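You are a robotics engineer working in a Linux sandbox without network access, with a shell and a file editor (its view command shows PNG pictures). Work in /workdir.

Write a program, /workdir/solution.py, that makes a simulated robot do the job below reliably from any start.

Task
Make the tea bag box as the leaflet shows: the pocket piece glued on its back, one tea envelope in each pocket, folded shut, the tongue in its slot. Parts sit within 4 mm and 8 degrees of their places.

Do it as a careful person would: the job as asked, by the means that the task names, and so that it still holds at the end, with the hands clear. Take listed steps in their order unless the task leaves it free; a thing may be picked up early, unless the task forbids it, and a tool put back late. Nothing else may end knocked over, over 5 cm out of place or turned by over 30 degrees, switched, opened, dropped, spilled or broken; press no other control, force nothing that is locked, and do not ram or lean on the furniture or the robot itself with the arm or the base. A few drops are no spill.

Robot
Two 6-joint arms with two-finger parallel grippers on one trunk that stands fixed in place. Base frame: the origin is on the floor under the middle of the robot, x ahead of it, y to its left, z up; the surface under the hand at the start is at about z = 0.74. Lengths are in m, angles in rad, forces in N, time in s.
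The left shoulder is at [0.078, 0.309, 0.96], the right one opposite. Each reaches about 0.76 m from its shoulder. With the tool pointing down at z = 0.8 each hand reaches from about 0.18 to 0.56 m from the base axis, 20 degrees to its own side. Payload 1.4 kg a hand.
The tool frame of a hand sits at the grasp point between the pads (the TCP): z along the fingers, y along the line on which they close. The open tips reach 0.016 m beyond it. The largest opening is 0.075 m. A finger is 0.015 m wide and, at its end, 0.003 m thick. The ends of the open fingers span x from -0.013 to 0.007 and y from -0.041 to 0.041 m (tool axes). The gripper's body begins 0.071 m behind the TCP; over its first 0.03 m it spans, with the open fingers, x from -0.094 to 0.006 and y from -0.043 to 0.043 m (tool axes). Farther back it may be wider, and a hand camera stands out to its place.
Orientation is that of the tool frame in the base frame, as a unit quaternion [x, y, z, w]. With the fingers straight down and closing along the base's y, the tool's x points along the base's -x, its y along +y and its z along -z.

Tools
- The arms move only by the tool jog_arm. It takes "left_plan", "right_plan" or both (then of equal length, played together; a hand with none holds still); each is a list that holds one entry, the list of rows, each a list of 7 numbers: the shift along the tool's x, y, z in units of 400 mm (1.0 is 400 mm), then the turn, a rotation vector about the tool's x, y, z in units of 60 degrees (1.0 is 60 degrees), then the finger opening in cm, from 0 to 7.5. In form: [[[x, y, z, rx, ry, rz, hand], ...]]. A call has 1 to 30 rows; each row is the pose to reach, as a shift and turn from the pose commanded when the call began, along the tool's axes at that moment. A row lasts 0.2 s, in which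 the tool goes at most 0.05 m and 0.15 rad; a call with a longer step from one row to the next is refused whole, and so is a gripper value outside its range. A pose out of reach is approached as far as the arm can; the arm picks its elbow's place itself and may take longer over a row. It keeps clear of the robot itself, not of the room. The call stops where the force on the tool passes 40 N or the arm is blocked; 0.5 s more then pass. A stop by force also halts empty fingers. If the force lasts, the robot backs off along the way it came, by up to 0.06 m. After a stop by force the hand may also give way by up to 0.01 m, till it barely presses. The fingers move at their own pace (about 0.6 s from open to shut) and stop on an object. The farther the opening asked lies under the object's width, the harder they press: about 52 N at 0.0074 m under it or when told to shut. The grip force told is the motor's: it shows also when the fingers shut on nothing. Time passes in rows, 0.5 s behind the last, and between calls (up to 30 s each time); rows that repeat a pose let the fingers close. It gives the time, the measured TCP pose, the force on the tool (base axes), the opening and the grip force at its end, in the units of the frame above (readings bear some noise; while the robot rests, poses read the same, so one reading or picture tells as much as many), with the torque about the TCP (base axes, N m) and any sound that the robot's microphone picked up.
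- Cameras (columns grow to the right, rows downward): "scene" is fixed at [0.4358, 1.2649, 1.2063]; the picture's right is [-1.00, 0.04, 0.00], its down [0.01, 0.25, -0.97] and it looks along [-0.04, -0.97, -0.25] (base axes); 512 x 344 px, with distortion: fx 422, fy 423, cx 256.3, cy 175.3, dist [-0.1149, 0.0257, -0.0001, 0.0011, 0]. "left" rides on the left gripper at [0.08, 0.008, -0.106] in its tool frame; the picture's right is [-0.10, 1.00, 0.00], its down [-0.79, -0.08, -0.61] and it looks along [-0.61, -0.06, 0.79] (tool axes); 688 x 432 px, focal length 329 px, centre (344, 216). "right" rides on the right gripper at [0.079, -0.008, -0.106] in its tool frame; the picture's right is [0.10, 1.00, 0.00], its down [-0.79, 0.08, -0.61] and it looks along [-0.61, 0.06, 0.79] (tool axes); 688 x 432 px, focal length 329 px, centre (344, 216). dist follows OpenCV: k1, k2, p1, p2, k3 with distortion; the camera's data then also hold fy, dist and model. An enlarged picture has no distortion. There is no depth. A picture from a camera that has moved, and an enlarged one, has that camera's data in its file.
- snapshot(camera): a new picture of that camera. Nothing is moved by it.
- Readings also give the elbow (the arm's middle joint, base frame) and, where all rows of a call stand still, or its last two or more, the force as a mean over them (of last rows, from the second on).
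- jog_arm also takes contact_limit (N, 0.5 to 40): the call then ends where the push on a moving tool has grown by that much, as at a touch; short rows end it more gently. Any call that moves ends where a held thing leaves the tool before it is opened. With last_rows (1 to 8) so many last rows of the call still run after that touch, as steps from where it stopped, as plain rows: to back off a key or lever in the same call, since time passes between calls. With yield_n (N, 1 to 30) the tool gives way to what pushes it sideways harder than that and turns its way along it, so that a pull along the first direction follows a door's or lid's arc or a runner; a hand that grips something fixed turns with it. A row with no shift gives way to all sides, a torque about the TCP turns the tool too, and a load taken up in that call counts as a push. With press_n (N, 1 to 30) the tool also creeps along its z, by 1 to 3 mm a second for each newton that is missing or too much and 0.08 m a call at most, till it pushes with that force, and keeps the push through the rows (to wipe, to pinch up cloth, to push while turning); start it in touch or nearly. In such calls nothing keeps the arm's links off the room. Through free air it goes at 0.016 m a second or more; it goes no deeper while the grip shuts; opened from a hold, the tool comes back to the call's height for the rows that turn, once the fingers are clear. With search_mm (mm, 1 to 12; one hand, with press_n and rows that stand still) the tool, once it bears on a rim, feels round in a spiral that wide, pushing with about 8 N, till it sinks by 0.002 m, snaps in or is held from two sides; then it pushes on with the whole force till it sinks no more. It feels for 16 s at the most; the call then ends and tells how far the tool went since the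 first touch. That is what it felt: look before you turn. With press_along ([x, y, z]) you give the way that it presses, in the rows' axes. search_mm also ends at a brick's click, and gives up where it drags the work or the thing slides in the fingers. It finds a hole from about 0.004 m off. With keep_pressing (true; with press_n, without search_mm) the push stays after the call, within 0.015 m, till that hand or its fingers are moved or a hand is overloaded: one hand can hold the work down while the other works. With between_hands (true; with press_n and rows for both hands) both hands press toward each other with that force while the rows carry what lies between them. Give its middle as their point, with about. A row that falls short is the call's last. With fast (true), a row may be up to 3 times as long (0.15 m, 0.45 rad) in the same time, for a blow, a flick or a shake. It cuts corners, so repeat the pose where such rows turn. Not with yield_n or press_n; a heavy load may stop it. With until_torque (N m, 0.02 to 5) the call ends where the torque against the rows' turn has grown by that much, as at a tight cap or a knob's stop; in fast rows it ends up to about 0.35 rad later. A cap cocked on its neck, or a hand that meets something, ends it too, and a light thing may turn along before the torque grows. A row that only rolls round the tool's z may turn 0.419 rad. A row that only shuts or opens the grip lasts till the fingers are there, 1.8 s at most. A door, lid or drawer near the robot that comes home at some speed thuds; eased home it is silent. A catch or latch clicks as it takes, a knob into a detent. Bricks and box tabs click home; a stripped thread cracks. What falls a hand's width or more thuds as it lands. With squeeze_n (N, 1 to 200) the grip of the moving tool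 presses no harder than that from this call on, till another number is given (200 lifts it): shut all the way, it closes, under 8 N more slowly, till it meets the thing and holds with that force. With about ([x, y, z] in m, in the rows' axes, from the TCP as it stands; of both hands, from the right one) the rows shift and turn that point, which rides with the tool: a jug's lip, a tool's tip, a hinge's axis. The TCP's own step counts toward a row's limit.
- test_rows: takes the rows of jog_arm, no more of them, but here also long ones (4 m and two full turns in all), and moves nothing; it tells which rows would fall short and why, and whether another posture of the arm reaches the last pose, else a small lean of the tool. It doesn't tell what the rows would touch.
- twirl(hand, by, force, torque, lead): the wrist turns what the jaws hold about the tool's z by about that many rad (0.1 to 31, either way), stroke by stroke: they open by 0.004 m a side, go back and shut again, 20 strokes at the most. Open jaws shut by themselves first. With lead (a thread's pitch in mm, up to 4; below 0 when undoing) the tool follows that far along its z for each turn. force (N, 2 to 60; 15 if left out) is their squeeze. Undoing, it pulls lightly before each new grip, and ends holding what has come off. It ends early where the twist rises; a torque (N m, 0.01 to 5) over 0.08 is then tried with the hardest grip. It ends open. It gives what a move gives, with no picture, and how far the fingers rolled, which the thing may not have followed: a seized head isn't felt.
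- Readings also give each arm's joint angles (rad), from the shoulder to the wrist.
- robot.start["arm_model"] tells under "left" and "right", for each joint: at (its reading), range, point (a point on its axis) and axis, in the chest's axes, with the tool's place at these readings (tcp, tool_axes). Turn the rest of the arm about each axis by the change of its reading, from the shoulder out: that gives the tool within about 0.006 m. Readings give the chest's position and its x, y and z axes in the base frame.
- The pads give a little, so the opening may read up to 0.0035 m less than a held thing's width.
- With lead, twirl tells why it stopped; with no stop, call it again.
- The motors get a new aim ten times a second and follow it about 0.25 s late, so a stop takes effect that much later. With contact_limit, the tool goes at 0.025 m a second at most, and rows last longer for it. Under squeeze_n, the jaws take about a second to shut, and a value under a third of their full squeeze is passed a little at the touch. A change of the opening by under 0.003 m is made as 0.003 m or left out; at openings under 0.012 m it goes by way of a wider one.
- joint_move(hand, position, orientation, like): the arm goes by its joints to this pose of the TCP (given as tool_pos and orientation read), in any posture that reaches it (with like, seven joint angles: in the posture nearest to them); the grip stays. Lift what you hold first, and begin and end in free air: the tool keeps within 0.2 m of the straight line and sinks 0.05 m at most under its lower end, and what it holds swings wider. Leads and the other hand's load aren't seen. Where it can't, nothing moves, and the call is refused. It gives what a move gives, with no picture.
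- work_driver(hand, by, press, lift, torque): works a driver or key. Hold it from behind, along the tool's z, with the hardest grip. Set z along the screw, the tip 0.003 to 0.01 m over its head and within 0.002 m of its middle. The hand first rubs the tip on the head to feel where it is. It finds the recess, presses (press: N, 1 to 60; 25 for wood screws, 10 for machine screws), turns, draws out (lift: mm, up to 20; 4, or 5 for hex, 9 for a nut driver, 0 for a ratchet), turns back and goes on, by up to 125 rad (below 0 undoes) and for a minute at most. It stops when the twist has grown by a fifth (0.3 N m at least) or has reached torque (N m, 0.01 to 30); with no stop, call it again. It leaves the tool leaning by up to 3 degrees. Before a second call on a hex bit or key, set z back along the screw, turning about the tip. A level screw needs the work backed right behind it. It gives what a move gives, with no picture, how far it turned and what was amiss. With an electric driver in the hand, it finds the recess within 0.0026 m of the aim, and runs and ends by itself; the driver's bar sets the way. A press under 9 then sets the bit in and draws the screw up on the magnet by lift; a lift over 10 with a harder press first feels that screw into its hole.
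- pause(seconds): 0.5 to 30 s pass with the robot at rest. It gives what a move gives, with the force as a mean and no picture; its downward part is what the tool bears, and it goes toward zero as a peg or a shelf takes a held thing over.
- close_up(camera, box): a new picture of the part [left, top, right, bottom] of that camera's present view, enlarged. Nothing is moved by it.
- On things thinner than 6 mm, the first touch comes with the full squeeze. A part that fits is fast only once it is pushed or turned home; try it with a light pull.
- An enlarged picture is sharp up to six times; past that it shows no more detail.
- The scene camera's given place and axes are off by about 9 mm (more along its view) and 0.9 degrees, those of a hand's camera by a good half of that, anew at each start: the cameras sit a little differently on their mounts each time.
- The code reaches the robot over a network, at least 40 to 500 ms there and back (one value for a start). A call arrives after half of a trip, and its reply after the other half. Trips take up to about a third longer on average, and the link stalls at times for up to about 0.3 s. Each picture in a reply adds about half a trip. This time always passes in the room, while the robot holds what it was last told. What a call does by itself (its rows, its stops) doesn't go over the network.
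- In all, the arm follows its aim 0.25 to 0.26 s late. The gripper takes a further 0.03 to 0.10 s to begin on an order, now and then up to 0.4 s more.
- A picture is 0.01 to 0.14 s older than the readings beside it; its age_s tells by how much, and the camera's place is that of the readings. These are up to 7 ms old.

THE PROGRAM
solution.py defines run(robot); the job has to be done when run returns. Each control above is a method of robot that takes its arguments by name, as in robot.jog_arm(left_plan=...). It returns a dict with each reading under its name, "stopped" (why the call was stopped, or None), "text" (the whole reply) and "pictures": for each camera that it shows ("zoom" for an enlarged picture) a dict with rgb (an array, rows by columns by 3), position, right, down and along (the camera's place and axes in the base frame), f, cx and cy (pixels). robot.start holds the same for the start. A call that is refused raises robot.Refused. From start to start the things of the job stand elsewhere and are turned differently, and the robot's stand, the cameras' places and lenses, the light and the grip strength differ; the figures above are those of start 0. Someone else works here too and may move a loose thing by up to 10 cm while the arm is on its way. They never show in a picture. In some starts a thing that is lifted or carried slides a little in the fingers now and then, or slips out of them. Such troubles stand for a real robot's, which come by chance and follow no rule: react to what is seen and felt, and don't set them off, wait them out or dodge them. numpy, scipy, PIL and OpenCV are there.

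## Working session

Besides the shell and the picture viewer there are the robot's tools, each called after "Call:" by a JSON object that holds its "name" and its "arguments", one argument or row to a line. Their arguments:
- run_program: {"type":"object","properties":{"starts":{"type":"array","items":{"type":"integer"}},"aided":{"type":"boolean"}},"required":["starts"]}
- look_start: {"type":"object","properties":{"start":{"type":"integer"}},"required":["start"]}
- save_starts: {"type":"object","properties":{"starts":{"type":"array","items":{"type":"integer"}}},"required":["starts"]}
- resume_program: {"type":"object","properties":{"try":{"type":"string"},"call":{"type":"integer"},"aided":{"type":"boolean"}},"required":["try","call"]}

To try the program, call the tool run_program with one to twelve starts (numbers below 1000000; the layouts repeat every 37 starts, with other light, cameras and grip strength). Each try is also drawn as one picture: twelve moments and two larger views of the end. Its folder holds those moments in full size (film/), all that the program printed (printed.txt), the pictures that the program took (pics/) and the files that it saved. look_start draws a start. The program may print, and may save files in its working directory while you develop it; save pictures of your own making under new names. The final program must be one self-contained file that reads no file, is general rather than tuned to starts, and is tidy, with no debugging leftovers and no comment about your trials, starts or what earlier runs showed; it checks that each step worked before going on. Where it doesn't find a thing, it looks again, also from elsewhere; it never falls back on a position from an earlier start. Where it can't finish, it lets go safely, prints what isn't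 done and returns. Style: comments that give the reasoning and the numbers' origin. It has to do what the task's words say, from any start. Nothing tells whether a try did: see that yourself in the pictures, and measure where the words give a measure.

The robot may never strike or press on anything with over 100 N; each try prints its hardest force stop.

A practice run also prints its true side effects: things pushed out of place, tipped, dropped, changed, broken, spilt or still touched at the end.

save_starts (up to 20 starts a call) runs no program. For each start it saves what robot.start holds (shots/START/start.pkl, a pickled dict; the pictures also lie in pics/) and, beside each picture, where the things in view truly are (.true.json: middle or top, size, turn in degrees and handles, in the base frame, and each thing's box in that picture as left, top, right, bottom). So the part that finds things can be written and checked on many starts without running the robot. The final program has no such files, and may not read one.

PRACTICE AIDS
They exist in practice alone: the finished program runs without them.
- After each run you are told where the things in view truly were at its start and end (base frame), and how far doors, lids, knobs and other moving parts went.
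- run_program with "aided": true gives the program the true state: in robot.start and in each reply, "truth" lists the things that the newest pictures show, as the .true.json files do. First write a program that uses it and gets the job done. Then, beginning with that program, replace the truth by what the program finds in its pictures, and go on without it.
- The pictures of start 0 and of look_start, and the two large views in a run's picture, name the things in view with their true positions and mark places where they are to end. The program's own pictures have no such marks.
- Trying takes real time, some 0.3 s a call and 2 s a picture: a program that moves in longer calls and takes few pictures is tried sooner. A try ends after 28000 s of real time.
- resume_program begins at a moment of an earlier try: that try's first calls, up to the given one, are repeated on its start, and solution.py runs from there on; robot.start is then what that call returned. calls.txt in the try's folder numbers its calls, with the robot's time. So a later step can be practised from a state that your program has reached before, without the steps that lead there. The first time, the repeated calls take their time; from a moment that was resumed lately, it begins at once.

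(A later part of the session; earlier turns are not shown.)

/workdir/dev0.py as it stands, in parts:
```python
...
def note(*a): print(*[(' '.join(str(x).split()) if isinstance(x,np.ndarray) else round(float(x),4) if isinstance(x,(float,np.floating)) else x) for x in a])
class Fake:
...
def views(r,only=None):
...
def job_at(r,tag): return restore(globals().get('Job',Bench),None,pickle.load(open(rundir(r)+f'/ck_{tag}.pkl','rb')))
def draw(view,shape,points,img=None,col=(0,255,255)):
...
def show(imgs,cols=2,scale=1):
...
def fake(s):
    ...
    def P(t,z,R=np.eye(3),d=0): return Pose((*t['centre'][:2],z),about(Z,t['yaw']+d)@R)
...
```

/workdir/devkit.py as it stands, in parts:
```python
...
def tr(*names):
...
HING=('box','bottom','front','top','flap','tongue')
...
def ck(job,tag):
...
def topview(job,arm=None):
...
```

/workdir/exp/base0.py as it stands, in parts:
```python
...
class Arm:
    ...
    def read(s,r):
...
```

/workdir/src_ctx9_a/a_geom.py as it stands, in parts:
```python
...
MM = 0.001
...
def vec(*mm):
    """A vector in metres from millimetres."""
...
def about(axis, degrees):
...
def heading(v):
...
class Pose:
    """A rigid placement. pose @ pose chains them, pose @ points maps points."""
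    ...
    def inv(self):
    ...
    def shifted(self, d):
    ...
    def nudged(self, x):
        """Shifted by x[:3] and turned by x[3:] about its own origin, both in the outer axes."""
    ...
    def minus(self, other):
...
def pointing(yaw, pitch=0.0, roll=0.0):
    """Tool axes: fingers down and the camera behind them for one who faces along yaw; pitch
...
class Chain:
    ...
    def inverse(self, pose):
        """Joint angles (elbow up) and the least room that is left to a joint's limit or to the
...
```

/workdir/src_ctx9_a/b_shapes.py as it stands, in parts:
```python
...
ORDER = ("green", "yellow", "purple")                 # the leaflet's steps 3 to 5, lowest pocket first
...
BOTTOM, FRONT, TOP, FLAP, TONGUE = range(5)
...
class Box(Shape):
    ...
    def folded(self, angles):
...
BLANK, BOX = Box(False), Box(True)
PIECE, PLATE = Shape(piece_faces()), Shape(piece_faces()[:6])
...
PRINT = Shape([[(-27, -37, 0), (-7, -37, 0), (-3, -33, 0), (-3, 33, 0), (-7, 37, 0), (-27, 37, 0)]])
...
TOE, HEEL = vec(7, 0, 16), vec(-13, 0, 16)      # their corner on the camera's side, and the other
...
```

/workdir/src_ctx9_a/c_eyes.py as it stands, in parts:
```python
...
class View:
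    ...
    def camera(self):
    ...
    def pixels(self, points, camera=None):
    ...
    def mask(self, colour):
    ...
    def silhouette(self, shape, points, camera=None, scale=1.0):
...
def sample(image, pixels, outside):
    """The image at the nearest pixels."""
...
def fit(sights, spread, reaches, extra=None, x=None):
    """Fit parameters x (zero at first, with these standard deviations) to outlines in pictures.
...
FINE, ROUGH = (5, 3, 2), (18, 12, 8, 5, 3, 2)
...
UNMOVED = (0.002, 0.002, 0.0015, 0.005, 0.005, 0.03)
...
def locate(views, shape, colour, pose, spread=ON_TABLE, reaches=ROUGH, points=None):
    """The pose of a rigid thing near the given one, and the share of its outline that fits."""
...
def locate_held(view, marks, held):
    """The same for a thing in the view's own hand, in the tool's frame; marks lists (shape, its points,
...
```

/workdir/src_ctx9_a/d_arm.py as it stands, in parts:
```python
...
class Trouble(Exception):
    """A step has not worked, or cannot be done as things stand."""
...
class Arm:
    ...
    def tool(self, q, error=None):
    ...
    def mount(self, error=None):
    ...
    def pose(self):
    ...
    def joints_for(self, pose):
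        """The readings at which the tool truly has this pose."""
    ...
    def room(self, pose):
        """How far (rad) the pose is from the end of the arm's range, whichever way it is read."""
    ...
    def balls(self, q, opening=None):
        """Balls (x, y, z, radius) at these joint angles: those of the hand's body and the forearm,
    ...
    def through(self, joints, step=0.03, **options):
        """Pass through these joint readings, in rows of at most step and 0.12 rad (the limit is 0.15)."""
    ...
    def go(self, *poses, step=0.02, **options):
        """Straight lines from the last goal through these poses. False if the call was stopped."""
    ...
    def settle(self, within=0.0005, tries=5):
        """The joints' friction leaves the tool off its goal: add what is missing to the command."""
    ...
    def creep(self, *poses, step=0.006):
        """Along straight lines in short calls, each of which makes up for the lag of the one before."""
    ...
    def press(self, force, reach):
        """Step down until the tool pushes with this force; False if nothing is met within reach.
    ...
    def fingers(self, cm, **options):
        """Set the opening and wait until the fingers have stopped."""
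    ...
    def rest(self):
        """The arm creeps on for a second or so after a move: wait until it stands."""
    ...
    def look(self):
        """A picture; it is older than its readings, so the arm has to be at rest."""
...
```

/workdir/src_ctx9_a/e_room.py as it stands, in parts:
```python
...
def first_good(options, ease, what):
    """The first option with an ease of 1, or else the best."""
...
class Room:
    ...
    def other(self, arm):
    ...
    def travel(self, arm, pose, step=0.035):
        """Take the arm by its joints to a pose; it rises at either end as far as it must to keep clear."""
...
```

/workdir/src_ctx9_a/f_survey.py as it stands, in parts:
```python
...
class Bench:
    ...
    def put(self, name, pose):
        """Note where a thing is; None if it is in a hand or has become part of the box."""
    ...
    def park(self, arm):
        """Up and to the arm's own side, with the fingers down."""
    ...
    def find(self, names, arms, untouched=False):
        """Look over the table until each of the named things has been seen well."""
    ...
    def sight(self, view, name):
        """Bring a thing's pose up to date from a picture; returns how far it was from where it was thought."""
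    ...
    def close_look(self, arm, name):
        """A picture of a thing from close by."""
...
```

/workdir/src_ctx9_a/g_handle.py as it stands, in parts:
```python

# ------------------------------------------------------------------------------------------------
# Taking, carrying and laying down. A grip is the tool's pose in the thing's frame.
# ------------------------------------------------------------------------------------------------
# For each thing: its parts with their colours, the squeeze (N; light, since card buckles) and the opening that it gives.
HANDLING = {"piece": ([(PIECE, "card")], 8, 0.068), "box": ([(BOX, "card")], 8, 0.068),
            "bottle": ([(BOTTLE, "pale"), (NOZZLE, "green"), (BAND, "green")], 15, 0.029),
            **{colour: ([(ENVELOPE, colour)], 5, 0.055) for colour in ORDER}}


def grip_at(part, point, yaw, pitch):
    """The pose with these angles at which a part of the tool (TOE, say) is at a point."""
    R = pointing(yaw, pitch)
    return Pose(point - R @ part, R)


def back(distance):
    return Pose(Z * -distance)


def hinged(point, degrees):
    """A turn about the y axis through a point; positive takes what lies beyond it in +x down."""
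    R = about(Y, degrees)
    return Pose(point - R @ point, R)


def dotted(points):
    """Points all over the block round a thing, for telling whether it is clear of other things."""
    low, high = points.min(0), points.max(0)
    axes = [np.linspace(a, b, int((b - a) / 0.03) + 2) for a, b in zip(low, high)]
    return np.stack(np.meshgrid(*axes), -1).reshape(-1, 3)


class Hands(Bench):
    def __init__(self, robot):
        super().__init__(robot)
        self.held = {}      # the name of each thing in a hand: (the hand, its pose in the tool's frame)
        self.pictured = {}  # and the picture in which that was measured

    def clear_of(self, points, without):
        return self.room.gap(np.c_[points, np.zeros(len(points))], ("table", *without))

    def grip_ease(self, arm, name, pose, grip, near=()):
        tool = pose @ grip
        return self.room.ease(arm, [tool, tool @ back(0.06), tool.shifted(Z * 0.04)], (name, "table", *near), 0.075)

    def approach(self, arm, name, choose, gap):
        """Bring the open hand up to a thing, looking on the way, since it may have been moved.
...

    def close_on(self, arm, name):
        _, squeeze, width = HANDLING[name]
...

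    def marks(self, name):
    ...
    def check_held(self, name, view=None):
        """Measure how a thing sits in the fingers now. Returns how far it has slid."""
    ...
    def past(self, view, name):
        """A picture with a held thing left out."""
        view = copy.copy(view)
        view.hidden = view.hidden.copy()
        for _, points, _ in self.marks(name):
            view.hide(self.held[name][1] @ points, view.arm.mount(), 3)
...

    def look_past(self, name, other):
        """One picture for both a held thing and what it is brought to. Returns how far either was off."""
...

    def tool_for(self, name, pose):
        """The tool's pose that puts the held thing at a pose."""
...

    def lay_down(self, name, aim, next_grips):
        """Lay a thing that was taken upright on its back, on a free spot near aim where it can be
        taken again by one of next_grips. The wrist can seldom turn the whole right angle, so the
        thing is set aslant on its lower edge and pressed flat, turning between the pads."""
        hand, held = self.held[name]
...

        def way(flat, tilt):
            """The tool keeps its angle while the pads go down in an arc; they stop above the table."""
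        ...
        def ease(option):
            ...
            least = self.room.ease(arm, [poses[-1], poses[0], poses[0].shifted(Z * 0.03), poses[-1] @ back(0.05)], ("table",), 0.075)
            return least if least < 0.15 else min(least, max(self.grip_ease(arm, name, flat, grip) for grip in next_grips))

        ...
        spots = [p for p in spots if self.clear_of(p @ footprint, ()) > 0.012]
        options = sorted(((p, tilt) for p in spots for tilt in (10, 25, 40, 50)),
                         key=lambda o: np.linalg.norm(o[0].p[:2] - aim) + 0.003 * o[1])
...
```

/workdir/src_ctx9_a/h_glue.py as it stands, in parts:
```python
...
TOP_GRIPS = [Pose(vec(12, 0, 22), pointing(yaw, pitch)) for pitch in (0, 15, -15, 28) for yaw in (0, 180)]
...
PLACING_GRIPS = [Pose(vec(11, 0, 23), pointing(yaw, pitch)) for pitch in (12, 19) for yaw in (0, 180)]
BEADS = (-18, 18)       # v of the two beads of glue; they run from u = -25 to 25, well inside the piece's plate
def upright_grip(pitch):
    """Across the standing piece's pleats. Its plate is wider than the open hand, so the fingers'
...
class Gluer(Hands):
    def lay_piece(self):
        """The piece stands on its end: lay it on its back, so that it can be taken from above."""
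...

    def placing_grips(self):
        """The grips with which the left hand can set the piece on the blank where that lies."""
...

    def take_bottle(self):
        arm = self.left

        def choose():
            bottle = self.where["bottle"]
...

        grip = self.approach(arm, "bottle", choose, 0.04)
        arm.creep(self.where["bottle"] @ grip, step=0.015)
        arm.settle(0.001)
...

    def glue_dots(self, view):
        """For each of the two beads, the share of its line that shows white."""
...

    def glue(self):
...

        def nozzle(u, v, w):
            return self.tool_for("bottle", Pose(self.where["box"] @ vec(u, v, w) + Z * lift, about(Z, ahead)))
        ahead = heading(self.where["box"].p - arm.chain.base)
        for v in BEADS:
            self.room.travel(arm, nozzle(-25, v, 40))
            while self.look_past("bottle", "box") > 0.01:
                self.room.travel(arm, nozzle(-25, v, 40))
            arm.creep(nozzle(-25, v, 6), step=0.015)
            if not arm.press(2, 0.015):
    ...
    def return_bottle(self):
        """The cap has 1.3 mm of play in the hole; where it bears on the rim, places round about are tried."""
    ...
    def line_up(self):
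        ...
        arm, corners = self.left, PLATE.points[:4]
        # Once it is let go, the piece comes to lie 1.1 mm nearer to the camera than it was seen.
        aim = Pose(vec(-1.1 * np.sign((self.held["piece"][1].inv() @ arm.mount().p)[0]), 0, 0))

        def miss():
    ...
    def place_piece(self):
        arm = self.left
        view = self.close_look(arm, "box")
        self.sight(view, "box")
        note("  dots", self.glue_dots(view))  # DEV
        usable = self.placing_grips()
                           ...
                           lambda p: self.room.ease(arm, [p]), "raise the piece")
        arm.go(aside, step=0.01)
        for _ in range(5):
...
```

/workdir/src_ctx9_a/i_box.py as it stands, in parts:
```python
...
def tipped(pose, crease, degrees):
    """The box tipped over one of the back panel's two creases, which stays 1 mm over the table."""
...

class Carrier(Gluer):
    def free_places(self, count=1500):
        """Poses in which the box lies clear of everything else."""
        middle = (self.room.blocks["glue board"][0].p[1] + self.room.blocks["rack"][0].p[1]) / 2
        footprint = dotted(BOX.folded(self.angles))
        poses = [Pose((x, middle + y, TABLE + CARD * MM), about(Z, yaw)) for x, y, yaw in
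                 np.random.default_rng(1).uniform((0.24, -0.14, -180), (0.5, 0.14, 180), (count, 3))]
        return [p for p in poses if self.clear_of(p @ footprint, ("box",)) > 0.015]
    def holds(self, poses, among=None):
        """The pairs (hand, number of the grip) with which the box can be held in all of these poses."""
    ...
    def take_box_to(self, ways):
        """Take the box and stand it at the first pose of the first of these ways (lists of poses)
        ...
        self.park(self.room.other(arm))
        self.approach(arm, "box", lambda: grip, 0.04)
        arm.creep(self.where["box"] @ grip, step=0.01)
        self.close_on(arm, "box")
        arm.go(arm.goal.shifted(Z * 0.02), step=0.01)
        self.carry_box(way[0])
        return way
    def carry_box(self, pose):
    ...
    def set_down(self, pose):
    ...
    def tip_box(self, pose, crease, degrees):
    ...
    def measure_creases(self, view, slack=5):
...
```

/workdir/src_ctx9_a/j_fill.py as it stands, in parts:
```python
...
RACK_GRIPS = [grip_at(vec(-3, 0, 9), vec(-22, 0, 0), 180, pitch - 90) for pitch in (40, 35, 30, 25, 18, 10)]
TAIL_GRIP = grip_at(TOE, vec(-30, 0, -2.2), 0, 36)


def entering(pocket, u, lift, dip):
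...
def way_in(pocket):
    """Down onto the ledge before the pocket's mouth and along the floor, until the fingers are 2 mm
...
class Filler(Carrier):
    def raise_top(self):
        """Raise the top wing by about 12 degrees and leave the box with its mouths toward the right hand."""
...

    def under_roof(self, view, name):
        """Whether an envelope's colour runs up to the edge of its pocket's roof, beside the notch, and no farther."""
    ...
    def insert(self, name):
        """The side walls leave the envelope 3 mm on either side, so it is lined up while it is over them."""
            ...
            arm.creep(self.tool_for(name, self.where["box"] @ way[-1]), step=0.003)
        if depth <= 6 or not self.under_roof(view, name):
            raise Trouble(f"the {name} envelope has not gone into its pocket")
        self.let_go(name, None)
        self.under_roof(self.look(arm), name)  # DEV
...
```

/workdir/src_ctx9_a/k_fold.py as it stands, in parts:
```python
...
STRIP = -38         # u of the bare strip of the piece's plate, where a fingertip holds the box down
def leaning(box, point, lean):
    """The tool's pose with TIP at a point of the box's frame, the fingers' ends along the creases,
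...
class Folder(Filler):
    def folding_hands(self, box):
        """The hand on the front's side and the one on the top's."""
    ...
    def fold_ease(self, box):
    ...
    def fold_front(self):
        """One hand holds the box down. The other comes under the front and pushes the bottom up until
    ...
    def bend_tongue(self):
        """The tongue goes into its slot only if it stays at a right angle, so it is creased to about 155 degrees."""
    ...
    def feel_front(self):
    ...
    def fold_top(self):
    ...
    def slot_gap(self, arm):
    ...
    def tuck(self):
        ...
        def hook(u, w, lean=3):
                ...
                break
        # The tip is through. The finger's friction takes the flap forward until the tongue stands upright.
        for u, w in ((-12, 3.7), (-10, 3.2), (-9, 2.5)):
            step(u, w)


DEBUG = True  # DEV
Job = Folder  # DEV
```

View /tmp/m.png

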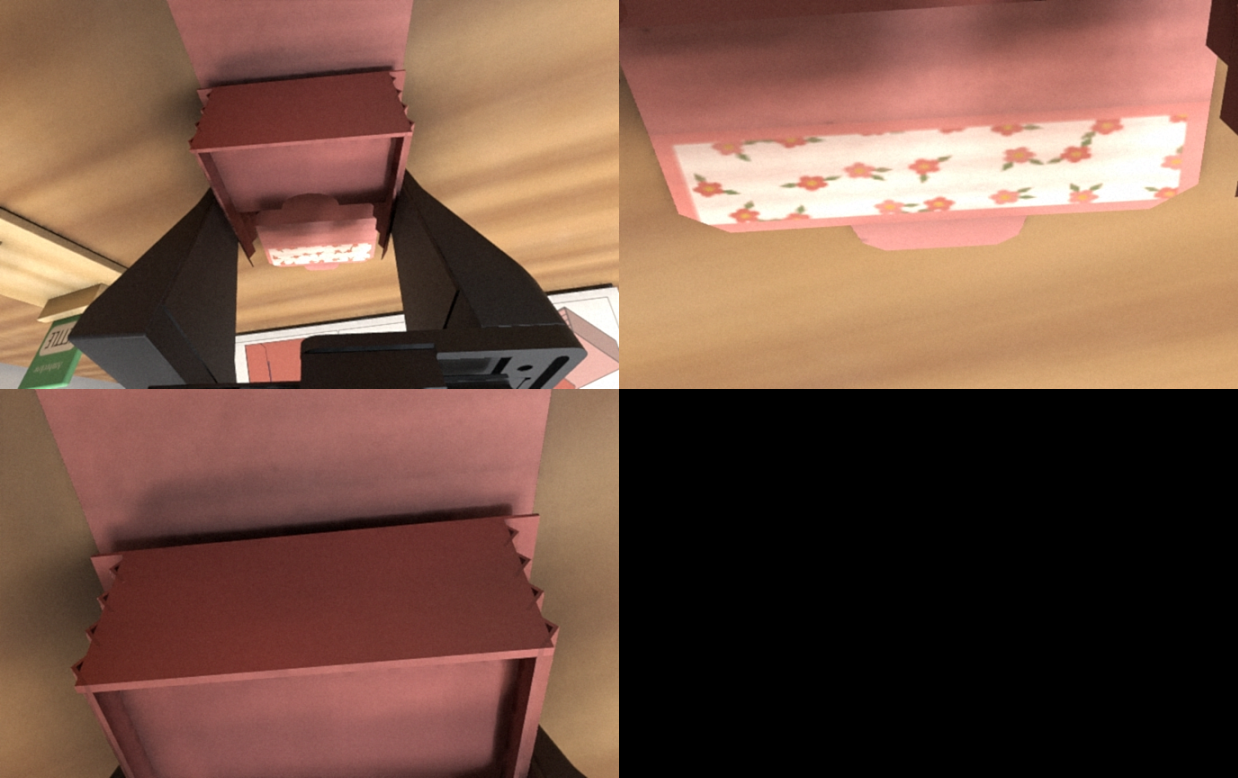

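```bash
cd /workdir; python3 - <<'E'
p='src/g_handle.py'; s=open(p).read()
old=s[s.index('        view = copy.copy(view)\n        view.hidden = view.hidden.copy()\n        for _, points'):s.index('    def look_past')]
new='''        view, margin = copy.copy(view), np.ones((round(4 * view.zoom) + 3,) * 2, np.uint8)
        for shape, points, _ in self.marks(name):
            view.hidden = view.hidden | cv2.dilate(view.silhouette(shape, self.held[name][1] @ points, view.arm.mount()), margin)
        return view

'''
s=s.replace(old,new); open(p,'w').write(s)
E
cat > t34.py <<'E'
exec(open('dev0.py').read())
V=views('061_start7'); job=job_at('060_start7','h3'); box0=job.where['box']; held0=job.held['piece'][1]
ks=list(V); rng=np.random.default_rng(0); ims=[]
def edge(z,b,P,u,w,vs,sgn):
    o=[]
    for vv in vs:
        us=np.arange(-4,4,.05); px=z.pixels(P@(np.array([[(u+d,y,w) for d in us] for y in vv]).reshape(-1,3)*MM))
        g=gaussian_filter1d(map_coordinates(z.rgb[...,0].astype(float),[px[:,1],px[:,0]],order=1).reshape(len(vv),-1).mean(0),2,order=1); o+=[us[np.argmax(sgn*g)]]
    return np.array(o)
for i,n in enumerate(ks[:-2]):
    if V[n].zoom==1 and V[ks[i+1]].zoom>4.5:
        v,z=V[n],V[ks[i+1]]; res=[]
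        held=held0 if v.opening<.07 else v.arm.pose.inv()@box0
        held,sh=locate_held(v,job.marks('piece'),held) if 0 else (held,0)
        job.held['piece']=('left',held); vs=[job.past(w,'piece') for w in (v,z)]
        for t in range(3):
            b=box0.shifted(box0.R@vec(*rng.uniform(-1,1,3)*(3,1,1)))
            b=locate(vs[:1],BLANK,'card',b,UNMOVED)[0]
            for _ in range(2): b,share=locate(vs,BLANK,'card',b,[0.003]*3+[0.015]*3,ROUGH[1:])
            res.append(b.minus(box0)[:3]@box0.R/MM)
        print(n,'%.1f'%(v.opening/MM),round(share,2),np.array(res)[:,0],res[0][1:],np.degrees(b.minus(box0)[3:]@box0.R))
        if len(ims)<2: 
            for w in vs:
                im=draw(w,BLANK,b@BLANK.points); im[w.hidden>0]//=2; ims.append(im)
show(ims,2,.9)
E
python3 t34.py
```

```text
325 67.4 0.94 [-0.37 -0.37 -0.37] [ 0.1  -0.23] [-0.04 -0.02  0.05]
330 74.5 0.96 [-0.32 -0.32 -0.32] [ 0.3  -0.06] [-0.04 -0.03  0.03]
350 67.4 0.97 [-0.64 -0.64 -0.64] [-0.08 -0.19] [-0.03 -0.    0.07]
357 67.4 0.97 [-0.59 -0.59 -0.59] [-0.01 -0.08] [-0.03 -0.    0.04]
362 75.0 0.93 [-0.37 -0.37 -0.37] [ 0.22 -0.13] [-0.09  0.05  0.04]
382 67.6 0.95 [-0.35 -0.35 -0.35] [ 0.07 -0.38] [-0.05  0.02  0.06]
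391 67.6 0.93 [-0.46 -0.46 -0.46] [ 0.07 -0.38] [-0.05  0.05  0.04]
396 74.5 0.93 [-0.54 -0.54 -0.54] [ 0.13 -0.38] [-0.07  0.05  0.07]
418 67.6 0.94 [-0.76 -0.76 -0.76] [-0.49  0.01] [-0.15  0.08  0.17]
425 67.6 0.89 [0.16 0.16 0.16] [-0.26 -0.22] [-0.18  0.03  0.23]
430 75.0 0.96 [-0.17 -0.17 -0.17] [-0.38 -0.14] [-0.09  0.03  0.2 ]
449 67.6 0.96 [0.32 0.32 0.32] [-0.8 -0.2] [-0.09  0.03  0.23]
458 67.6 0.96 [0.2 0.2 0.2] [-0.47  0.84] [-0.07  0.15  0.2 ]
463 74.5 0.98 [0.24 0.24 0.24] [-0.52  0.81] [-0.05  0.1   0.2 ]
484 67.4 0.95 [0.62 0.62 0.62] [ 0.26 -0.3 ] [-0.1   0.08 -0.06]
492 67.4 0.92 [0.79 0.79 0.79] [ 0.23 -0.17] [-0.07  0.09 -0.09]
497 75.0 0.94 [0.4 0.4 0.4] [0.85 0.79] [-0.02  0.14 -0.09]
516 67.6 0.87 [0.88 0.88 0.88] [0.91 0.04] [-0.1   0.11 -0.06]
524 67.6 0.88 [1.28 1.28 1.28] [ 0.65 -0.11] [-0.08  0.14 -0.08]
529 74.5 0.93 [0.75 0.75 0.75] [0.79 0.49] [-0.03  0.18 -0.08]
```

```bash
cd /workdir; cat > t34.py <<'E'
exec(open('dev0.py').read())
V=views('061_start7'); job=job_at('060_start7','h3'); box0=job.where['box']; held=job.held['piece'][1]
def edge(z,P,u,w,vs,sgn):
    o=[]
    for vv in vs:
        us=np.arange(-6,6,.05); px=z.pixels(P@(np.array([[(u+d,y,w) for d in us] for y in vv]).reshape(-1,3)*MM))
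        g=gaussian_filter1d(map_coordinates(z.rgb[...,0].astype(float),[px[:,1],px[:,0]],order=1).reshape(len(vv),-1).mean(0),2,order=1); o+=[us[np.argmax(sgn*g)]]
    return np.array(o)
def blank(n,h):
    job.held['piece']=('left',h); vs=[job.past(V[k],'piece') for k in (n,n+1)]
    b=locate(vs[:1],BLANK,'card',box0,UNMOVED)[0]
    for _ in range(2): b,share=locate(vs,BLANK,'card',b,[0.003]*3+[0.015]*3,ROUGH[1:])
    return b
def fromload(a):
    A=dotted(PIECE.points); B=a.load; R=Rotation.align_vectors(B-B.mean(0),A-A.mean(0))[0].as_matrix(); return Pose(B.mean(0)-R@A.mean(0),R)
VS=(range(-30,-20),range(20,30))
for g,a,b in ((None,325,330),(340,357,362),(372,391,396),(406,425,430),(440,458,463),(472,492,497),(506,524,529)):
    if g:
        view,zoom=V[g],V[g+1]; h=fromload(zoom.arm); camera=view.arm.mount()
        x,sh=fit([(v,shape,'card',lambda x,shape=shape:(h.nudged(x)@shape.points,camera)) for v,shape in((view,PIECE),(zoom,PLATE))],[.002]*3+[.02]*3,ROUGH[1:]); held=h.nudged(x)
    B=blank(a,held); W=V[a].arm.tool(V[a].q)@held; P=B.inv()@W; B2=blank(b,V[b].arm.tool(V[b].q).inv()@B)
    e0=edge(V[a+2],W,44.5,35.6,VS,-1); e1=edge(V[b+2],B2,44.5,35.6,VS,-1); p0=edge(V[a+2],W,44.5,1.2,((-37,-36.5,-36),(36,36.5,37)),-1); p1=edge(V[b+2],B2,44.5,1.2,((-37,-36.5,-36),(36,36.5,37)),-1)
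    print(P,'grip u %.0f'%(held.inv().p[0]/MM),'strip in hand',e0,'plate',p0,'| after',e1,p1,'shift %.2f'%(e1.mean()-P.p[0]/MM), 'twitch',(V[b].arm.tool(V[b].q).p-V[a].arm.tool(V[a].q).p)@B.R/MM)
E
python3 t34.py
```

```text
([-3.8 -0.3  5.8] mm, [ 0.  -0.5  0.2] deg) grip u 11 strip in hand [-0.4 -0.4] plate [0.1  0.15] | after [-2.7  -2.75] [-2.6  -2.65] shift 1.03 twitch [ 0.17 -0.1  -0.01]
([ 0.3 -1.   6.8] mm, [-0.3 -0.1  0.2] deg) grip u 9 strip in hand [-0.65 -0.55] plate [0.15 0.15] | after [1.5 1.2] [1.7  1.25] shift 1.02 twitch [ 0.33 -0.14 -0.24]
([-4.8 -0.6  7.3] mm, [ 0.1 -0.8 -0. ] deg) grip u 8 strip in hand [-0.65 -0.5 ] plate [0.1  0.15] | after [-4.   -4.15] [-3.85 -4.05] shift 0.69 twitch [-0.04 -0.06 -0.36]
([-0.1 -1.7  2.1] mm, [ 0.4 -9.2  0.6] deg) grip u 7 strip in hand [4.2  5.45] plate [-0.5 -3.8] | after [-2.2 -2. ] [-2.15 -1.95] shift -2.02 twitch [-0.09 -0.42 -1.11]
([ 2.  -2.   0.5] mm, [-0.3 -0.2 -0. ] deg) grip u 5 strip in hand [-0.1 -0. ] plate [0.05 0.15] | after [2.4  2.35] [2.45 2.4 ] shift 0.37 twitch [ 0.57 -0.37  0.39]
([ 0.3 -0.8  1.5] mm, [-0.3 -0.2  0.3] deg) grip u 1 strip in hand [-0.1  -0.05] plate [0.1 0.1] | after [1.3 1. ] [1.4 1. ] shift 0.86 twitch [ 1.41 -0.59 -1.65]
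([-1.  -1.5  3.4] mm, [-0.5  0.   0.1] deg) grip u -1 strip in hand [0.55 0.7 ] plate [-0.15 -0.1 ] | after [-0.65 -1.1 ] [-0.45 -1.1 ] shift 0.09 twitch [ 0.85 -0.95 -3.27]
```

```bash
cd /workdir
python3 - <<'E'
def sub(p,old,new,cnt=1):
    s=open(p).read(); assert old in s,(p,old); open(p,'w').write(s.replace(old,new,cnt))
def cut(p,a,b,new):
    s=open(p).read(); i=s.index(a); j=s.index(b,i) if b else len(s); open(p,'w').write(s[:i]+new+s[j:])
# ---- handling
p='src/g_handle.py'
cut(p,'    def approach(','    def close_on','''    def approach(self, arm, name, grips, gap):
        """Bring the open hand up to a thing, looking on the way, since it may have been moved. The hand
        stops short by gap of the first of the grips that is within easy reach. Returns that grip."""
        arm.opening = 7.5
        for _ in range(4):
            grip = first_good(grips, lambda g: self.grip_ease(arm, name, self.where[name], g), f"take the {name}")
            self.room.travel(arm, self.where[name] @ grip @ back(0.06))
            if self.sight(self.look(arm), name) < 0.01:
                break
        else:
            raise Trouble(f"the {name} does not keep its place")
        for _ in range(4):
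            arm.creep(self.where[name] @ grip @ back(gap), step=0.02)
            arm.settle()
            if self.sight(self.look(arm), name) > 0.015:
                raise Trouble(f"the {name} has been moved")
            miss = arm.pose.inv() @ self.where[name] @ grip @ back(gap)
            if abs(miss.p[1]) < 0.001 and np.linalg.norm(miss.p) < 0.003:
                break
        return grip

    def lies_flat(self, name):
        return self.where[name].R[2, 2] > 0.7

    def take(self, arm, name, grips):
        """Take a thing by one of these grips and lift it clear."""
        if name in ORDER and self.lies_flat(name):
            # It is only 5 mm thick, so the open fingers feel for the table on either side of it.
            grip = self.approach(arm, name, grips, 0.02)
            arm.creep((self.where[name] @ grip).shifted(Z * 0.004), step=0.008)
            arm.settle()
            if not arm.press(2, 0.012):
                raise Trouble("the fingers have not met the table")
            note("  table at", (arm.pose @ TOE)[2] / MM, arm.force)  # DEV
            arm.go(arm.goal.shifted(Z * -0.001))
        else:
            grip = self.approach(arm, name, grips, 0.035)
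            arm.creep(self.where[name] @ grip, step=0.011)
        self.close_on(arm, name)
        arm.go(arm.goal.shifted(Z * 0.03), step=0.009)

''')
sub(p,'''    def grip_ease(self, arm, name, pose, grip, near=()):
        tool = pose @ grip
        return self.room.ease(arm, [tool, tool @ back(0.06), tool.shifted(Z * 0.04)], (name, "table", *near), 0.075)
''','''    def grip_ease(self, arm, name, pose, grip):
        tool, near = pose @ grip, () if pose.R[2, 2] > 0.7 and name != "bottle" else SUPPORTS
        return self.room.ease(arm, [tool, tool @ back(0.06), tool.shifted(Z * 0.04)], (name, "table", *near), 0.075)
''')
sub(p,'''

def grip_at(''','''SUPPORTS = ("glue board", "holder", "rack", "bars -90", "bars 0", "bars 90")        # what things stand on or in


def grip_at(''')
sub(p,'''    def lay_down(self, name, aim, next_grips):
        """Lay a thing that was taken upright on its back, on a free spot near aim where it can be
        taken again by one of next_grips. The wrist can seldom turn the whole right angle, so the
        thing is set aslant on its lower edge and pressed flat, turning between the pads."""''','''    def lay_down(self, name, aim, taker, next_grips):
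        """Lay a held thing on its back, on a free spot near aim where the taker can take it again by
        one of next_grips. If it was taken upright, the wrist can seldom turn the whole right angle, so
        the thing is set aslant on its lower edge and pressed flat, turning between the pads."""''')
sub(p,'max(self.grip_ease(arm, name, flat, grip) for grip in next_grips))','max(self.grip_ease(taker, name, flat, grip) for grip in next_grips))')
sub(p,'for tilt in (10, 25, 40, 50)),','for tilt in (5, 10, 25, 40, 50)),')
s=open(p).read(); s+='''
    def lay_ready(self, name, aim, taker, next_grips, standing_grips, lying_grips):
        """See to it that a thing lies where the taker can take it by one of next_grips."""
        def ease(arm, grips):
            return max(self.grip_ease(arm, name, self.where[name], grip) for grip in grips)

        if name not in self.held:
            if self.lies_flat(name) and ease(taker, next_grips) > 0.3:
                return
            grips = lying_grips if self.lies_flat(name) else standing_grips
            arm = taker if ease(taker, grips) > 0.15 else self.room.other(taker)
            self.park(self.room.other(arm))
            self.take(arm, name, grips)
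        arm = self.arms[self.held[name][0]]
        self.lay_down(name, aim, taker, next_grips)
        if arm is not taker:
            self.park(arm)
'''; open(p,'w').write(s)
# ---- glue
p='src/h_glue.py'
cut(p,'    def lay_piece','    def take_bottle','''    def placing_grips(self, blank):
        """The grips with which the left hand can set the piece on the blank, if that has this pose."""
        return [g for g in PLACING_GRIPS if self.room.ease(
            self.left, [(blank @ g).shifted(Z * h) for h in (0.005, 0.04)] + [blank @ g @ back(0.04)], ("box", "table"), 0.075) > 0.7]

    def fetch_blank(self):
        """If the blank is out of the left hand's easy reach, the shut fingertips drag it nearer."""
        footprint = dotted(BLANK.points)

        def tips(pose, u, arm):
            point = pose @ vec(u, 0, 0)
            return grip_at(HEEL, point, heading(point - arm.chain.base), 20)

        for _ in range(4):
            blank = self.where["box"]
            if self.placing_grips(blank):
                return
            shifts = sorted((vec(x, y, 0) for x in range(-160, 161, 20) for y in range(-160, 161, 20)), key=np.linalg.norm)
            options = [(blank.shifted(d), u, arm) for d in shifts
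                       if self.clear_of(blank.shifted(d) @ footprint, ("box",)) > 0.005 and self.placing_grips(blank.shifted(d * 0.75))
                       for u in (65, -66, 115) for arm in self.arms.values()]          # clear of any glue
            goal, u, arm = first_good(options, lambda o: self.room.ease(
                o[2], [tips(p, *o[1:]).shifted(Z * h) for p in (blank, o[0]) for h in (0, 0.05)], ("box", "table"), 0.0), "fetch the blank")
            self.park(self.room.other(arm))
            arm.opening = 0
            self.room.travel(arm, tips(blank, u, arm).shifted(Z * 0.05))
            if self.sight(self.look(arm), "box") < 0.01:
                arm.creep(tips(blank, u, arm).shifted(Z * 0.004), step=0.015)
                arm.press(5, 0.012)
                for share in np.linspace(0, 1, int(np.linalg.norm(goal.p - blank.p) / 0.01) + 2)[1:]:
                    arm.go(tips(blank.shifted((goal.p - blank.p) * share), u, arm).shifted(Z * (arm.goal @ HEEL - blank.p)[2]))
                    arm.press(5, 0.004)
                arm.go(arm.goal.shifted(Z * 0.05))
                self.put("box", goal)
                self.sight(self.close_look(arm, "box"), "box")
            self.park(arm)
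        raise Trouble("the blank cannot be brought within reach")

    def lay_piece(self):
        """The piece stands on its end: it is laid on its back, so that it can be taken from above."""
        self.fetch_blank()
        self.lay_ready("piece", (0.32, 0.2), self.left, self.placing_grips(self.where["box"]),
                       [upright_grip(pitch) for pitch in (45, 40, 35, 30, 25, 20, 16, 12, 8)], TOP_GRIPS)

''')
cut(p,'        arm = self.left\n\n        def choose','        arm.creep(self.where["bottle"] @ grip','''        arm, bottle = self.left, self.where["bottle"]
        ahead = heading(bottle.p - arm.chain.base) - bottle.yaw
        grip = self.approach(arm, "bottle", [Pose(vec(0, 0, 82), pointing(ahead + yaw, pitch))
                                             for yaw in (0, -20, 20, -40) for pitch in (30, 38, 22, 45)], 0.04)
''')
cut(p,'    def glue_dots','        def nozzle','''    def dry_beads(self):
        """The beads of which less than half shows white."""
        view = self.close_look(self.left, "box")
        self.sight(self.past(view, "bottle") if "bottle" in self.held else view, "box")
        white = cv2.dilate(view.mask("white"), np.ones((5, 5), np.uint8))
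        shares = [sample(white, view.pixels(self.where["box"] @ np.array([vec(u, v, 1) for u in range(-22, 23, 2)])), 0).mean() for v in BEADS]
        note("  dots", np.array(shares))  # DEV
        return [v for v, share in zip(BEADS, shares) if share < 0.5]

    def glue(self):
        beads = BEADS
        for _ in range(3):
            if "bottle" not in self.held:
                self.take_bottle()
            self.draw_beads(beads)
            self.return_bottle()
            beads = self.dry_beads()
            if not beads:
                return
        if len(beads) == len(BEADS):
            raise Trouble("no glue shows on the blank")

    def draw_beads(self, beads):
        """The glue flows where the nozzle is within 4 mm of the card, so the card is felt for first."""
        arm, lift = self.left, 0.0

''')
sub(p,'        for v in BEADS:\n            self.room.travel(arm, nozzle(-25, v, 40))\n            while self.look_past("bottle", "box") > 0.01:\n                self.room.travel(arm, nozzle(-25, v, 40))\n',
 '        for v in beads:\n            for _ in range(4):\n                self.room.travel(arm, nozzle(-25, v, 40))\n                if self.look_past("bottle", "box") < 0.01:\n                    break\n')
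sub(p,'self.sight(self.past(view, "bottle") if "bottle" in self.held else view, "box")','self.sight(view, "box")')
sub(p,'''        # Once it is let go, the piece comes to lie 1.1 mm nearer to the camera than it was seen.
        aim = Pose(vec(-1.1 * np.sign((self.held["piece"][1].inv() @ arm.mount().p)[0]), 0, 0))
''','''        # Once it is let go, the piece comes to lie about 1 mm nearer to the camera than it was seen (measured).
        aim = Pose(vec(1.2 if (self.held["piece"][1].inv() @ arm.mount().p)[0] < 0 else -0.9, 0, 0))
''')
cut(p,'        view = self.close_look(arm, "box")\n        self.sight(view, "box")\n        note("  dots", self.glue_dots','        arm.go(aside, step','''        self.lay_piece()
        self.take(arm, "piece", self.placing_grips(self.where["box"]))
        aside = first_good([arm.goal.shifted(Z * h) for h in (0.06, 0.04, 0.02)],       # above its own shadow
                           lambda p: self.room.ease(arm, [p]), "raise the piece")
''')
# ---- box
p='src/i_box.py'
sub(p,'''        self.approach(arm, "box", lambda: grip, 0.04)
        arm.creep(self.where["box"] @ grip, step=0.01)
        self.close_on(arm, "box")
        arm.go(arm.goal.shifted(Z * 0.02), step=0.01)
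''','''        self.take(arm, "box", [grip])
''')
# ---- fill
p='src/j_fill.py'
sub(p,'''TAIL_GRIP = grip_at(TOE, vec(-30, 0, -2.2), 0, 36)
''','''TAIL_GRIP = grip_at(TOE, vec(-30, 0, -2.2), 0, 36)
FLAT_GRIPS = [grip_at(TOE, vec(-8 if yaw == 0 else 8, 0, -2.2), yaw, pitch) for pitch in (10, 25, 0) for yaw in (0, 180)]
''')
cut(p,'    def raise_top','    def under_roof','''    def filling_ease(self, box):
        return self.room.ease(self.right, [box @ way_in(k)[i] @ TAIL_GRIP for k in (0, 2) for i in (0, -1)], ("box", "table"), 0.075)

    def present_box(self):
        """Leave the box with its mouths toward the right hand and its top wing raised by about 12 degrees."""
        tilt = 0 if self.angles[TOP] > 8 else 32
        if not tilt and self.filling_ease(self.where["box"]) > 0.4:
            return
        aim = np.array([0.34, self.middle])
        places = sorted((p for p in self.free_places() if 0 < p.yaw < 110 and self.filling_ease(p) > 1),
                        key=lambda p: np.linalg.norm(p.p[:2] - aim) + abs(p.yaw - 70) / 600)
        pose = self.take_box_to([[p, tipped(p, TOP, tilt)] for p in places])[0]
        arm = self.arms[self.held["box"][0]]
        if tilt:
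            self.tip_box(pose, TOP, tilt)
        self.set_down(pose)
        self.measure_creases(self.close_look(arm, "box"))
        self.park(self.left)

    def fill(self, name):
        if name not in self.held:
            self.present_box()
        self.lay_ready(name, (self.where["box"] @ vec(-60, -110, 0))[:2], self.right, [TAIL_GRIP], RACK_GRIPS, FLAT_GRIPS)
        self.present_box()
        self.take(self.right, name, [TAIL_GRIP])
        self.check_held(name)
        self.insert(name)

''')
sub(p,'''        if depth <= 6 or not self.under_roof(view, name):
''','''        if depth <= 6 or not self.under_roof(view, name):
            arm.creep(*(self.tool_for(name, self.where["box"] @ pose) for pose in way[::-1]), step=0.008)
''')
p='src/i_box.py'
sub(p,'''        middle = (self.room.blocks["glue board"][0].p[1] + self.room.blocks["rack"][0].p[1]) / 2
''','')
sub(p,'Pose((x, middle + y,','Pose((x, self.middle + y,')
sub(p,'''class Carrier(Gluer):
''','''class Carrier(Gluer):
    @property
    def middle(self):
        """The y halfway between the two boards."""
        return (self.room.blocks["glue board"][0].p[1] + self.room.blocks["rack"][0].p[1]) / 2

''')
# ---- fold
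p='src/k_fold.py'
cut(p,'        # The tip is through.',None,'''        # The tip is through. The finger's friction takes the flap forward until the tongue stands upright.
        for u, w in ((-12, 3.7), (-10, 3.2), (-9, 2.5)):
            step(u, w)
        arm.press(10, 0.006)
        arm.go(hook(-9, 45), step=0.005)

    def is_shut(self, arm):
        """Whether the flap stays down and the slot shows black all along the tongue."""
        gap = self.slot_gap(arm)
        share = locate([self.look(arm)], PRINT, "white", self.slot @ Pose(vec(-1, 0, 1.5)), (0.002, 0.002, 0.001, 0.01, 0.01, 0.02), FINE)[1]
        note("  shut", gap, share, arm.clicks, tr(*HING))  # DEV
        return share > 0.5

    def shut(self):
        holder, arm = self.folding_hands(self.where["box"])
        self.fold_front()
        self.bend_tongue()
        ck(self, "bent")  # DEV
        self.feel_front()
        self.fold_top()
        ck(self, "over")  # DEV
        self.tuck()
        if not self.is_shut(arm):
            raise Trouble("the tongue has not caught in its slot")
        holder.go(holder.goal @ back(0.07), step=0.006)
''')
open('src/l_job.py','w').write('''

# ------------------------------------------------------------------------------------------------
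# The job. Each step starts from what is known of the things, so after some trouble the hands back off,
# the things are looked for anew, and the step is simply taken again.
# ------------------------------------------------------------------------------------------------
class Job(Folder):
    def steps(self):
        """What each step does, the things that it needs, and the step."""
        return [("find the things", [], self.survey),
                ("lay the pocket piece ready", ["box", "piece"], self.lay_piece),
                ("spread the glue", ["box", "bottle"], self.glue),
                ("set the pocket piece on the back", ["box", "piece"], self.place_piece),
                *((f"put the {name} envelope in", ["box", name], lambda name=name: self.fill(name)) for name in ORDER),
                ("slide the envelopes home", ["box"], self.seat_envelopes),
                ("fold the box shut", ["box"], self.shut)]

    def back_off(self):
        """Forget what has slipped out, and take both hands up and away from what they were at."""
        for arm in self.arms.values():
            arm.rest()
            for name in [name for name, (hand, _) in self.held.items() if hand == arm.hand]:
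                if arm.width < HANDLING[name][2] - 0.006:
                    del self.held[name]
                    arm.load = np.zeros((0, 3))
            if not len(arm.load) and arm.width > 0.002 and arm.squeeze > 1.5:
                arm.fingers(7.5)
            arm.goal, arm.trim = arm.pose, np.zeros(6)
            ways = [arm.goal.shifted(Z * 0.04), arm.goal @ back(0.04)]
            for away in ways if len(arm.load) else ways[::-1]:
                if arm.goal.p[2] < 0.9 and arm.room(away) > 0:
                    arm.go(away, step=0.008)
                    break

    def recover(self, names):
        self.back_off()
        if "box" in self.held:
            arm, pose = self.arms[self.held["box"][0]], self.arms[self.held["box"][0]].pose @ self.held["box"][1]
            places = sorted(self.free_places(), key=lambda p: np.linalg.norm(p.minus(pose) * (1, 1, 1, 0, 0, 0.1)))
            pose = first_good(places, lambda p: self.room.ease(arm, [self.tool_for("box", p)], ("table",)), "set the box down")
            self.carry_box(pose)
            self.set_down(pose)
        free = [arm for arm in self.arms.values() if not len(arm.load)]
        for arm in free:
            self.park(arm)
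        self.find([name for name in names if name not in self.held], free)

    def work(self, first=0):
        steps = self.steps()
        for k, (what, needs, step) in list(enumerate(steps))[first:]:
            for attempt in range(5):
                try:
                    if attempt:
                        self.recover(needs)
                    step()
                    note("DONE", what, tr("box", "piece", "envelope", "glue")); ck(self, f"s{k + 1}")  # DEV
                    if k == 3: topview(self)  # DEV
                    break
                except (Trouble, self.robot.Refused) as trouble:
                    note("TROUBLE", what, trouble, tr(*HING, "piece", "envelope", "glue"), traceback.format_exc().split("\\n")[-6:-2])  # DEV
                    print(f"Trying to {what}: {trouble}.")
                    if k == 8: return  # DEV
            else:
                print("Not done: " + "; ".join(what for what, _, _ in steps[k:]) + ".")
                return
        print("The box is made.")


DEBUG = False  # DEV
''')
E
cat > m1.py <<'E'
def main(job):
    job.work()
E
python3 build.py m1.py; cat > t35.py <<'E'
exec(open('dev0.py').read())
_n=note; note=lambda *a:None
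for s in range(20):
    try: job=fake(s)
    except KeyError as e: print(s,'missing',e); continue
    t=time.process_time(); b=job.where['box']; g=job.placing_grips(b)
    job.put('piece',None); job.glued=True; job.put('box',b)
    places=[p for p in job.free_places() if 0<p.yaw<110 and job.filling_ease(p)>1]
    now=job.holds([b]); direct=sum(bool(job.holds([p,tipped(p,TOP,32)],now)) for p in places[:30]) if now else -1
    for n in ORDER: job.put(n,None)
    job.angles[TOP]=12
    fp=[p for p in job.free_places() if abs(p.R[1,0])>.7]; e=np.array([job.fold_ease(p) for p in fp])
    ok=[p for p,x in zip(fp,e) if x>.8 and job.holds([p,tipped(p,BOTTOM,30),tipped(p,BOTTOM,57)])]
    print('%2d'%s,b.p[:2],'%4.0f'%b.yaw,'grips',[PLACING_GRIPS.index(x) for x in g],'mid %.2f'%job.middle,'fill places',len(places),'direct',direct,'fold',len(fp),(e>.8).sum(),(e>.3).sum(),'tip',len(ok),'yaws',sorted({int(np.sign(p.yaw)) for p in ok}),'t %.0f'%(time.process_time()-t))
E
python3 t35.py
```

```text
 0 [0.43 0.03]  -27 grips [0, 2] mid 0.06 fill places 49 direct 30 fold 189 10 24 tip 6 yaws [-1, 1] t 3
 1 [0.42 0.05]  140 grips [1, 3] mid 0.05 fill places 56 direct 30 fold 231 8 27 tip 6 yaws [-1, 1] t 4
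 2 [0.35 0.01] -136 grips [0, 1, 2, 3] mid 0.04 fill places 18 direct 18 fold 109 4 11 tip 2 yaws [-1] t 2
 3 [0.5  0.05]  106 grips [1, 3] mid 0.07 fill places 107 direct 17 fold 215 3 16 tip 3 yaws [-1, 1] t 4
 4 [0.43 0.13]   35 grips [0, 2] mid 0.13 fill places 30 direct 24 fold 114 3 6 tip 3 yaws [-1] t 2
 5 [0.42 0.02] -154 grips [1, 3] mid 0.02 fill places 43 direct 26 fold 140 4 13 tip 2 yaws [-1] t 3
 6 [0.51 0.04] -137 grips [1, 3] mid 0.07 fill places 163 direct 30 fold 339 22 51 tip 11 yaws [-1] t 5
 7 [ 0.36 -0.05]  160 grips [1, 3] mid -0.02 fill places 17 direct 17 fold 112 0 5 tip 0 yaws [] t 2
 8 [ 0.35 -0.01]  -48 grips [0, 2] mid -0.00 fill places 12 direct 12 fold 105 0 4 tip 0 yaws [] t 2
 9 [ 0.39 -0.11] -158 grips [1, 3] mid -0.06 fill places 37 direct 18 fold 167 8 24 tip 8 yaws [-1] t 3
10 [0.52 0.1 ]   -7 grips [0, 2] mid 0.14 fill places 196 direct 9 fold 423 34 54 tip 31 yaws [-1, 1] t 5
11 [ 0.37 -0.03]   85 grips [1, 3] mid -0.02 fill places 6 direct 6 fold 69 0 2 tip 0 yaws [] t 2
12 [0.36 0.09]   85 grips [1, 3] mid 0.11 fill places 20 direct 20 fold 116 0 1 tip 0 yaws [] t 2
13 [0.5  0.07]   44 grips [0, 1, 2, 3] mid 0.08 fill places 93 direct 29 fold 142 1 4 tip 1 yaws [1] t 3
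14 [0.47 0.04]  132 grips [1, 3] mid 0.07 fill places 65 direct 22 fold 179 3 24 tip 2 yaws [-1, 1] t 3
15 [0.49 0.07]  158 grips [1, 3] mid 0.07 fill places 83 direct 20 fold 218 7 27 tip 5 yaws [-1, 1] t 3
16 [ 0.47 -0.08]  -37 grips [] mid -0.05 fill places 152 direct 30 fold 302 20 55 tip 18 yaws [-1, 1] t 5
17 [0.41 0.02]  -87 grips [0, 2] mid 0.01 fill places 35 direct 15 fold 141 1 11 tip 0 yaws [] t 2
18 [0.36 0.06]   17 grips [0, 2] mid 0.05 fill places 20 direct 20 fold 128 3 9 tip 3 yaws [-1, 1] t 2
19 [0.32 0.14]   28 grips [0, 2] mid 0.12 fill places 1 direct 1 fold 24 0 1 tip 0 yaws [] t 1
```

```bash
cd /workdir; cat > t36.py <<'E'
exec(open('dev0.py').read())
_n=note; note=lambda *a:None
A=((150, 25, 45), (100, 95, 45), (75, 60, 45), (28, 38, 48))
B=((-160, 55, -50), (-116, 10, -50), (-116, 10, 22), (-104, 2, 22), (-100, 45, 22), (STRIP, 0, -35),(-50, 70, -45), (-25, 50, -26), (-20, 38, 3), (-60, 75, 0))
def why(job,b):
    out=[]
    for arm,L in zip(job.folding_hands(b),(A,B)):
        for u,w,l in L:
            p=leaning(b,vec(u,0,w),l); r=arm.room(p)/.1
            q=arm.chain.inverse(p)[0]; d=np.minimum(q-arm.chain.limits[:,0],arm.chain.limits[:,1]-q); out.append((r,(u,w,l),'j%d'%np.argmin(d) if d.min()<r*.1+.01 else 'stretch'))
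            if r>0:
                body,f=arm.balls(arm.joints_for(p),0)
                for n in list(job.room.blocks)+['table']:
                    if n=='box': continue
                    wo=[k for k in list(job.room.blocks)+['table'] if k!=n]
                    out.append((min(job.room.gap(body,wo),job.room.gap(f,wo) if n!='table' else 1)/.015,(u,w,l),n))
    return [(round(e,2),p,n) for e,p,n in sorted(out)[:3]]
for s in (0,7,8,11,12,13,17,19):
    job=fake(s); b=job.where['box']; job.put('piece',None); job.glued=True
    for n in ORDER: job.put(n,None)
    job.angles[TOP]=12; fp=dotted(BOX.folded(job.angles))
    rng=np.random.default_rng(0); P=[Pose((x,job.middle+y,.7415),about(Z,yaw*sg)) for x,y,yaw in rng.uniform((.24,-.14,50),(.45,.14,130),(2500,3)) for sg in(1,-1)]
    P=[p for p in P if job.clear_of(p@fp,('box',))>.008]; e=np.array([job.fold_ease(p) for p in P])
    print(s,'mid %.2f'%job.middle,len(P),(e>.8).sum(),(e>.3).sum())
    for sg in(1,-1):
        k=np.argmax(np.where([p.yaw*sg>0 for p in P],e,-9)); print('   ',P[k].p[:2],'%.0f'%P[k].yaw,'%.2f'%e[k],why(job,P[k]))
print(job.left.chain.limits.T)
E
python3 t36.py | sed 's/np.float64//g'
```

```text
0 mid 0.06 1576 165 283
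    [0.39 0.02] 113 1.74 [((1.74), (-160, 55, -50), 'j3'), ((1.75), (-160, 55, -50), 'far side'), ((1.77), (-116, 10, -50), 'rack')]
    [0.39 0.04] -69 1.68 [((1.68), (-116, 10, -50), 'glue board'), ((1.95), (-116, 10, -50), 'table'), ((2.33), (-160, 55, -50), 'plate')]
7 mid -0.02 1229 3 30
    [ 0.33 -0.02] 102 1.04 [((1.04), (150, 25, 45), 'plate'), ((1.37), (150, 25, 45), 'bottle'), ((1.42), (-116, 10, -50), 'bars 90')]
    [ 0.31 -0.03] -82 0.79 [((0.79), (-160, 55, -50), 'plate'), ((1.04), (-116, 10, -50), 'bottle'), ((1.18), (-116, 10, -50), 'plate')]
8 mid -0.00 1058 4 50
    [ 0.35 -0.01] 110 0.70 [((0.7), (150, 25, 45), 'plate'), ((0.96), (-116, 10, -50), 'bars 90'), ((1.48), (-160, 55, -50), 'far side')]
    [0.33 0.03] -79 1.03 [((1.03), (-116, 10, -50), 'glue board'), ((1.12), (-116, 10, -50), 'bottle'), ((1.18), (-160, 55, -50), 'plate')]
11 mid -0.02 820 1 13
    [ 0.33 -0.02] 102 1.04 [((1.04), (150, 25, 45), 'plate'), ((1.23), (150, 25, 45), 'bottle'), ((1.36), (-116, 10, -50), 'bars 90')]
    [0.34 0.01] -74 0.41 [((0.41), (-160, 55, -50), 'plate'), ((0.71), (-116, 10, -50), 'bottle'), ((0.99), (-116, 10, -50), 'holder')]
12 mid 0.11 1189 0 10
    [0.28 0.14] 91 0.57 [((0.57), (150, 25, 45), 'plate'), ((0.69), (-100, 45, 22), 'j3'), ((0.73), (28, 38, 48), 'plate')]
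    [0.29 0.16] -88 0.52 [((0.52), (-116, 10, -50), 'holder'), ((0.57), (-38, 0, -35), 'bottle'), ((0.62), (-160, 55, -50), 'plate')]
13 mid 0.08 1313 19 106
    [0.31 0.03] 84 1.09 [((1.09), (-116, 10, -50), 'rack'), ((1.15), (-160, 55, -50), 'plate'), ((1.37), (-116, 10, -50), 'bars -90')]
    [0.3  0.08] -89 1.18 [((1.18), (-116, 10, -50), 'glue board'), ((1.88), (-160, 55, -50), 'plate'), ((1.92), (-116, 10, -50), 'plate')]
17 mid 0.01 1230 56 147
    [0.39 0.01] 110 1.58 [((1.58), (-116, 10, -50), 'rack'), ((1.58), (-116, 10, -50), 'bars 90'), ((2.09), (-116, 10, -50), 'table')]
    [0.38 0.  ] -72 1.44 [((1.44), (-116, 10, -50), 'glue board'), ((1.89), (150, 25, 45), 'bars 90'), ((1.96), (-116, 10, -50), 'table')]
19 mid 0.12 467 0 13
    [0.31 0.11] 96 0.33 [((0.33), (-116, 10, -50), 'bars 90'), ((0.4), (-116, 10, -50), 'bars 0'), ((1.01), (150, 25, 45), 'plate')]
    [0.33 0.15] -80 0.76 [((0.76), (-116, 10, -50), 'glue board'), ((1.26), (-116, 10, -50), 'bottle'), ((1.28), (-116, 10, -50), 'holder')]
[[-2.58 -1.54  0.03 -1.54  0.03 -2.06]
 [ 3.02  2.06  3.05  1.54  3.11  2.06]]
```

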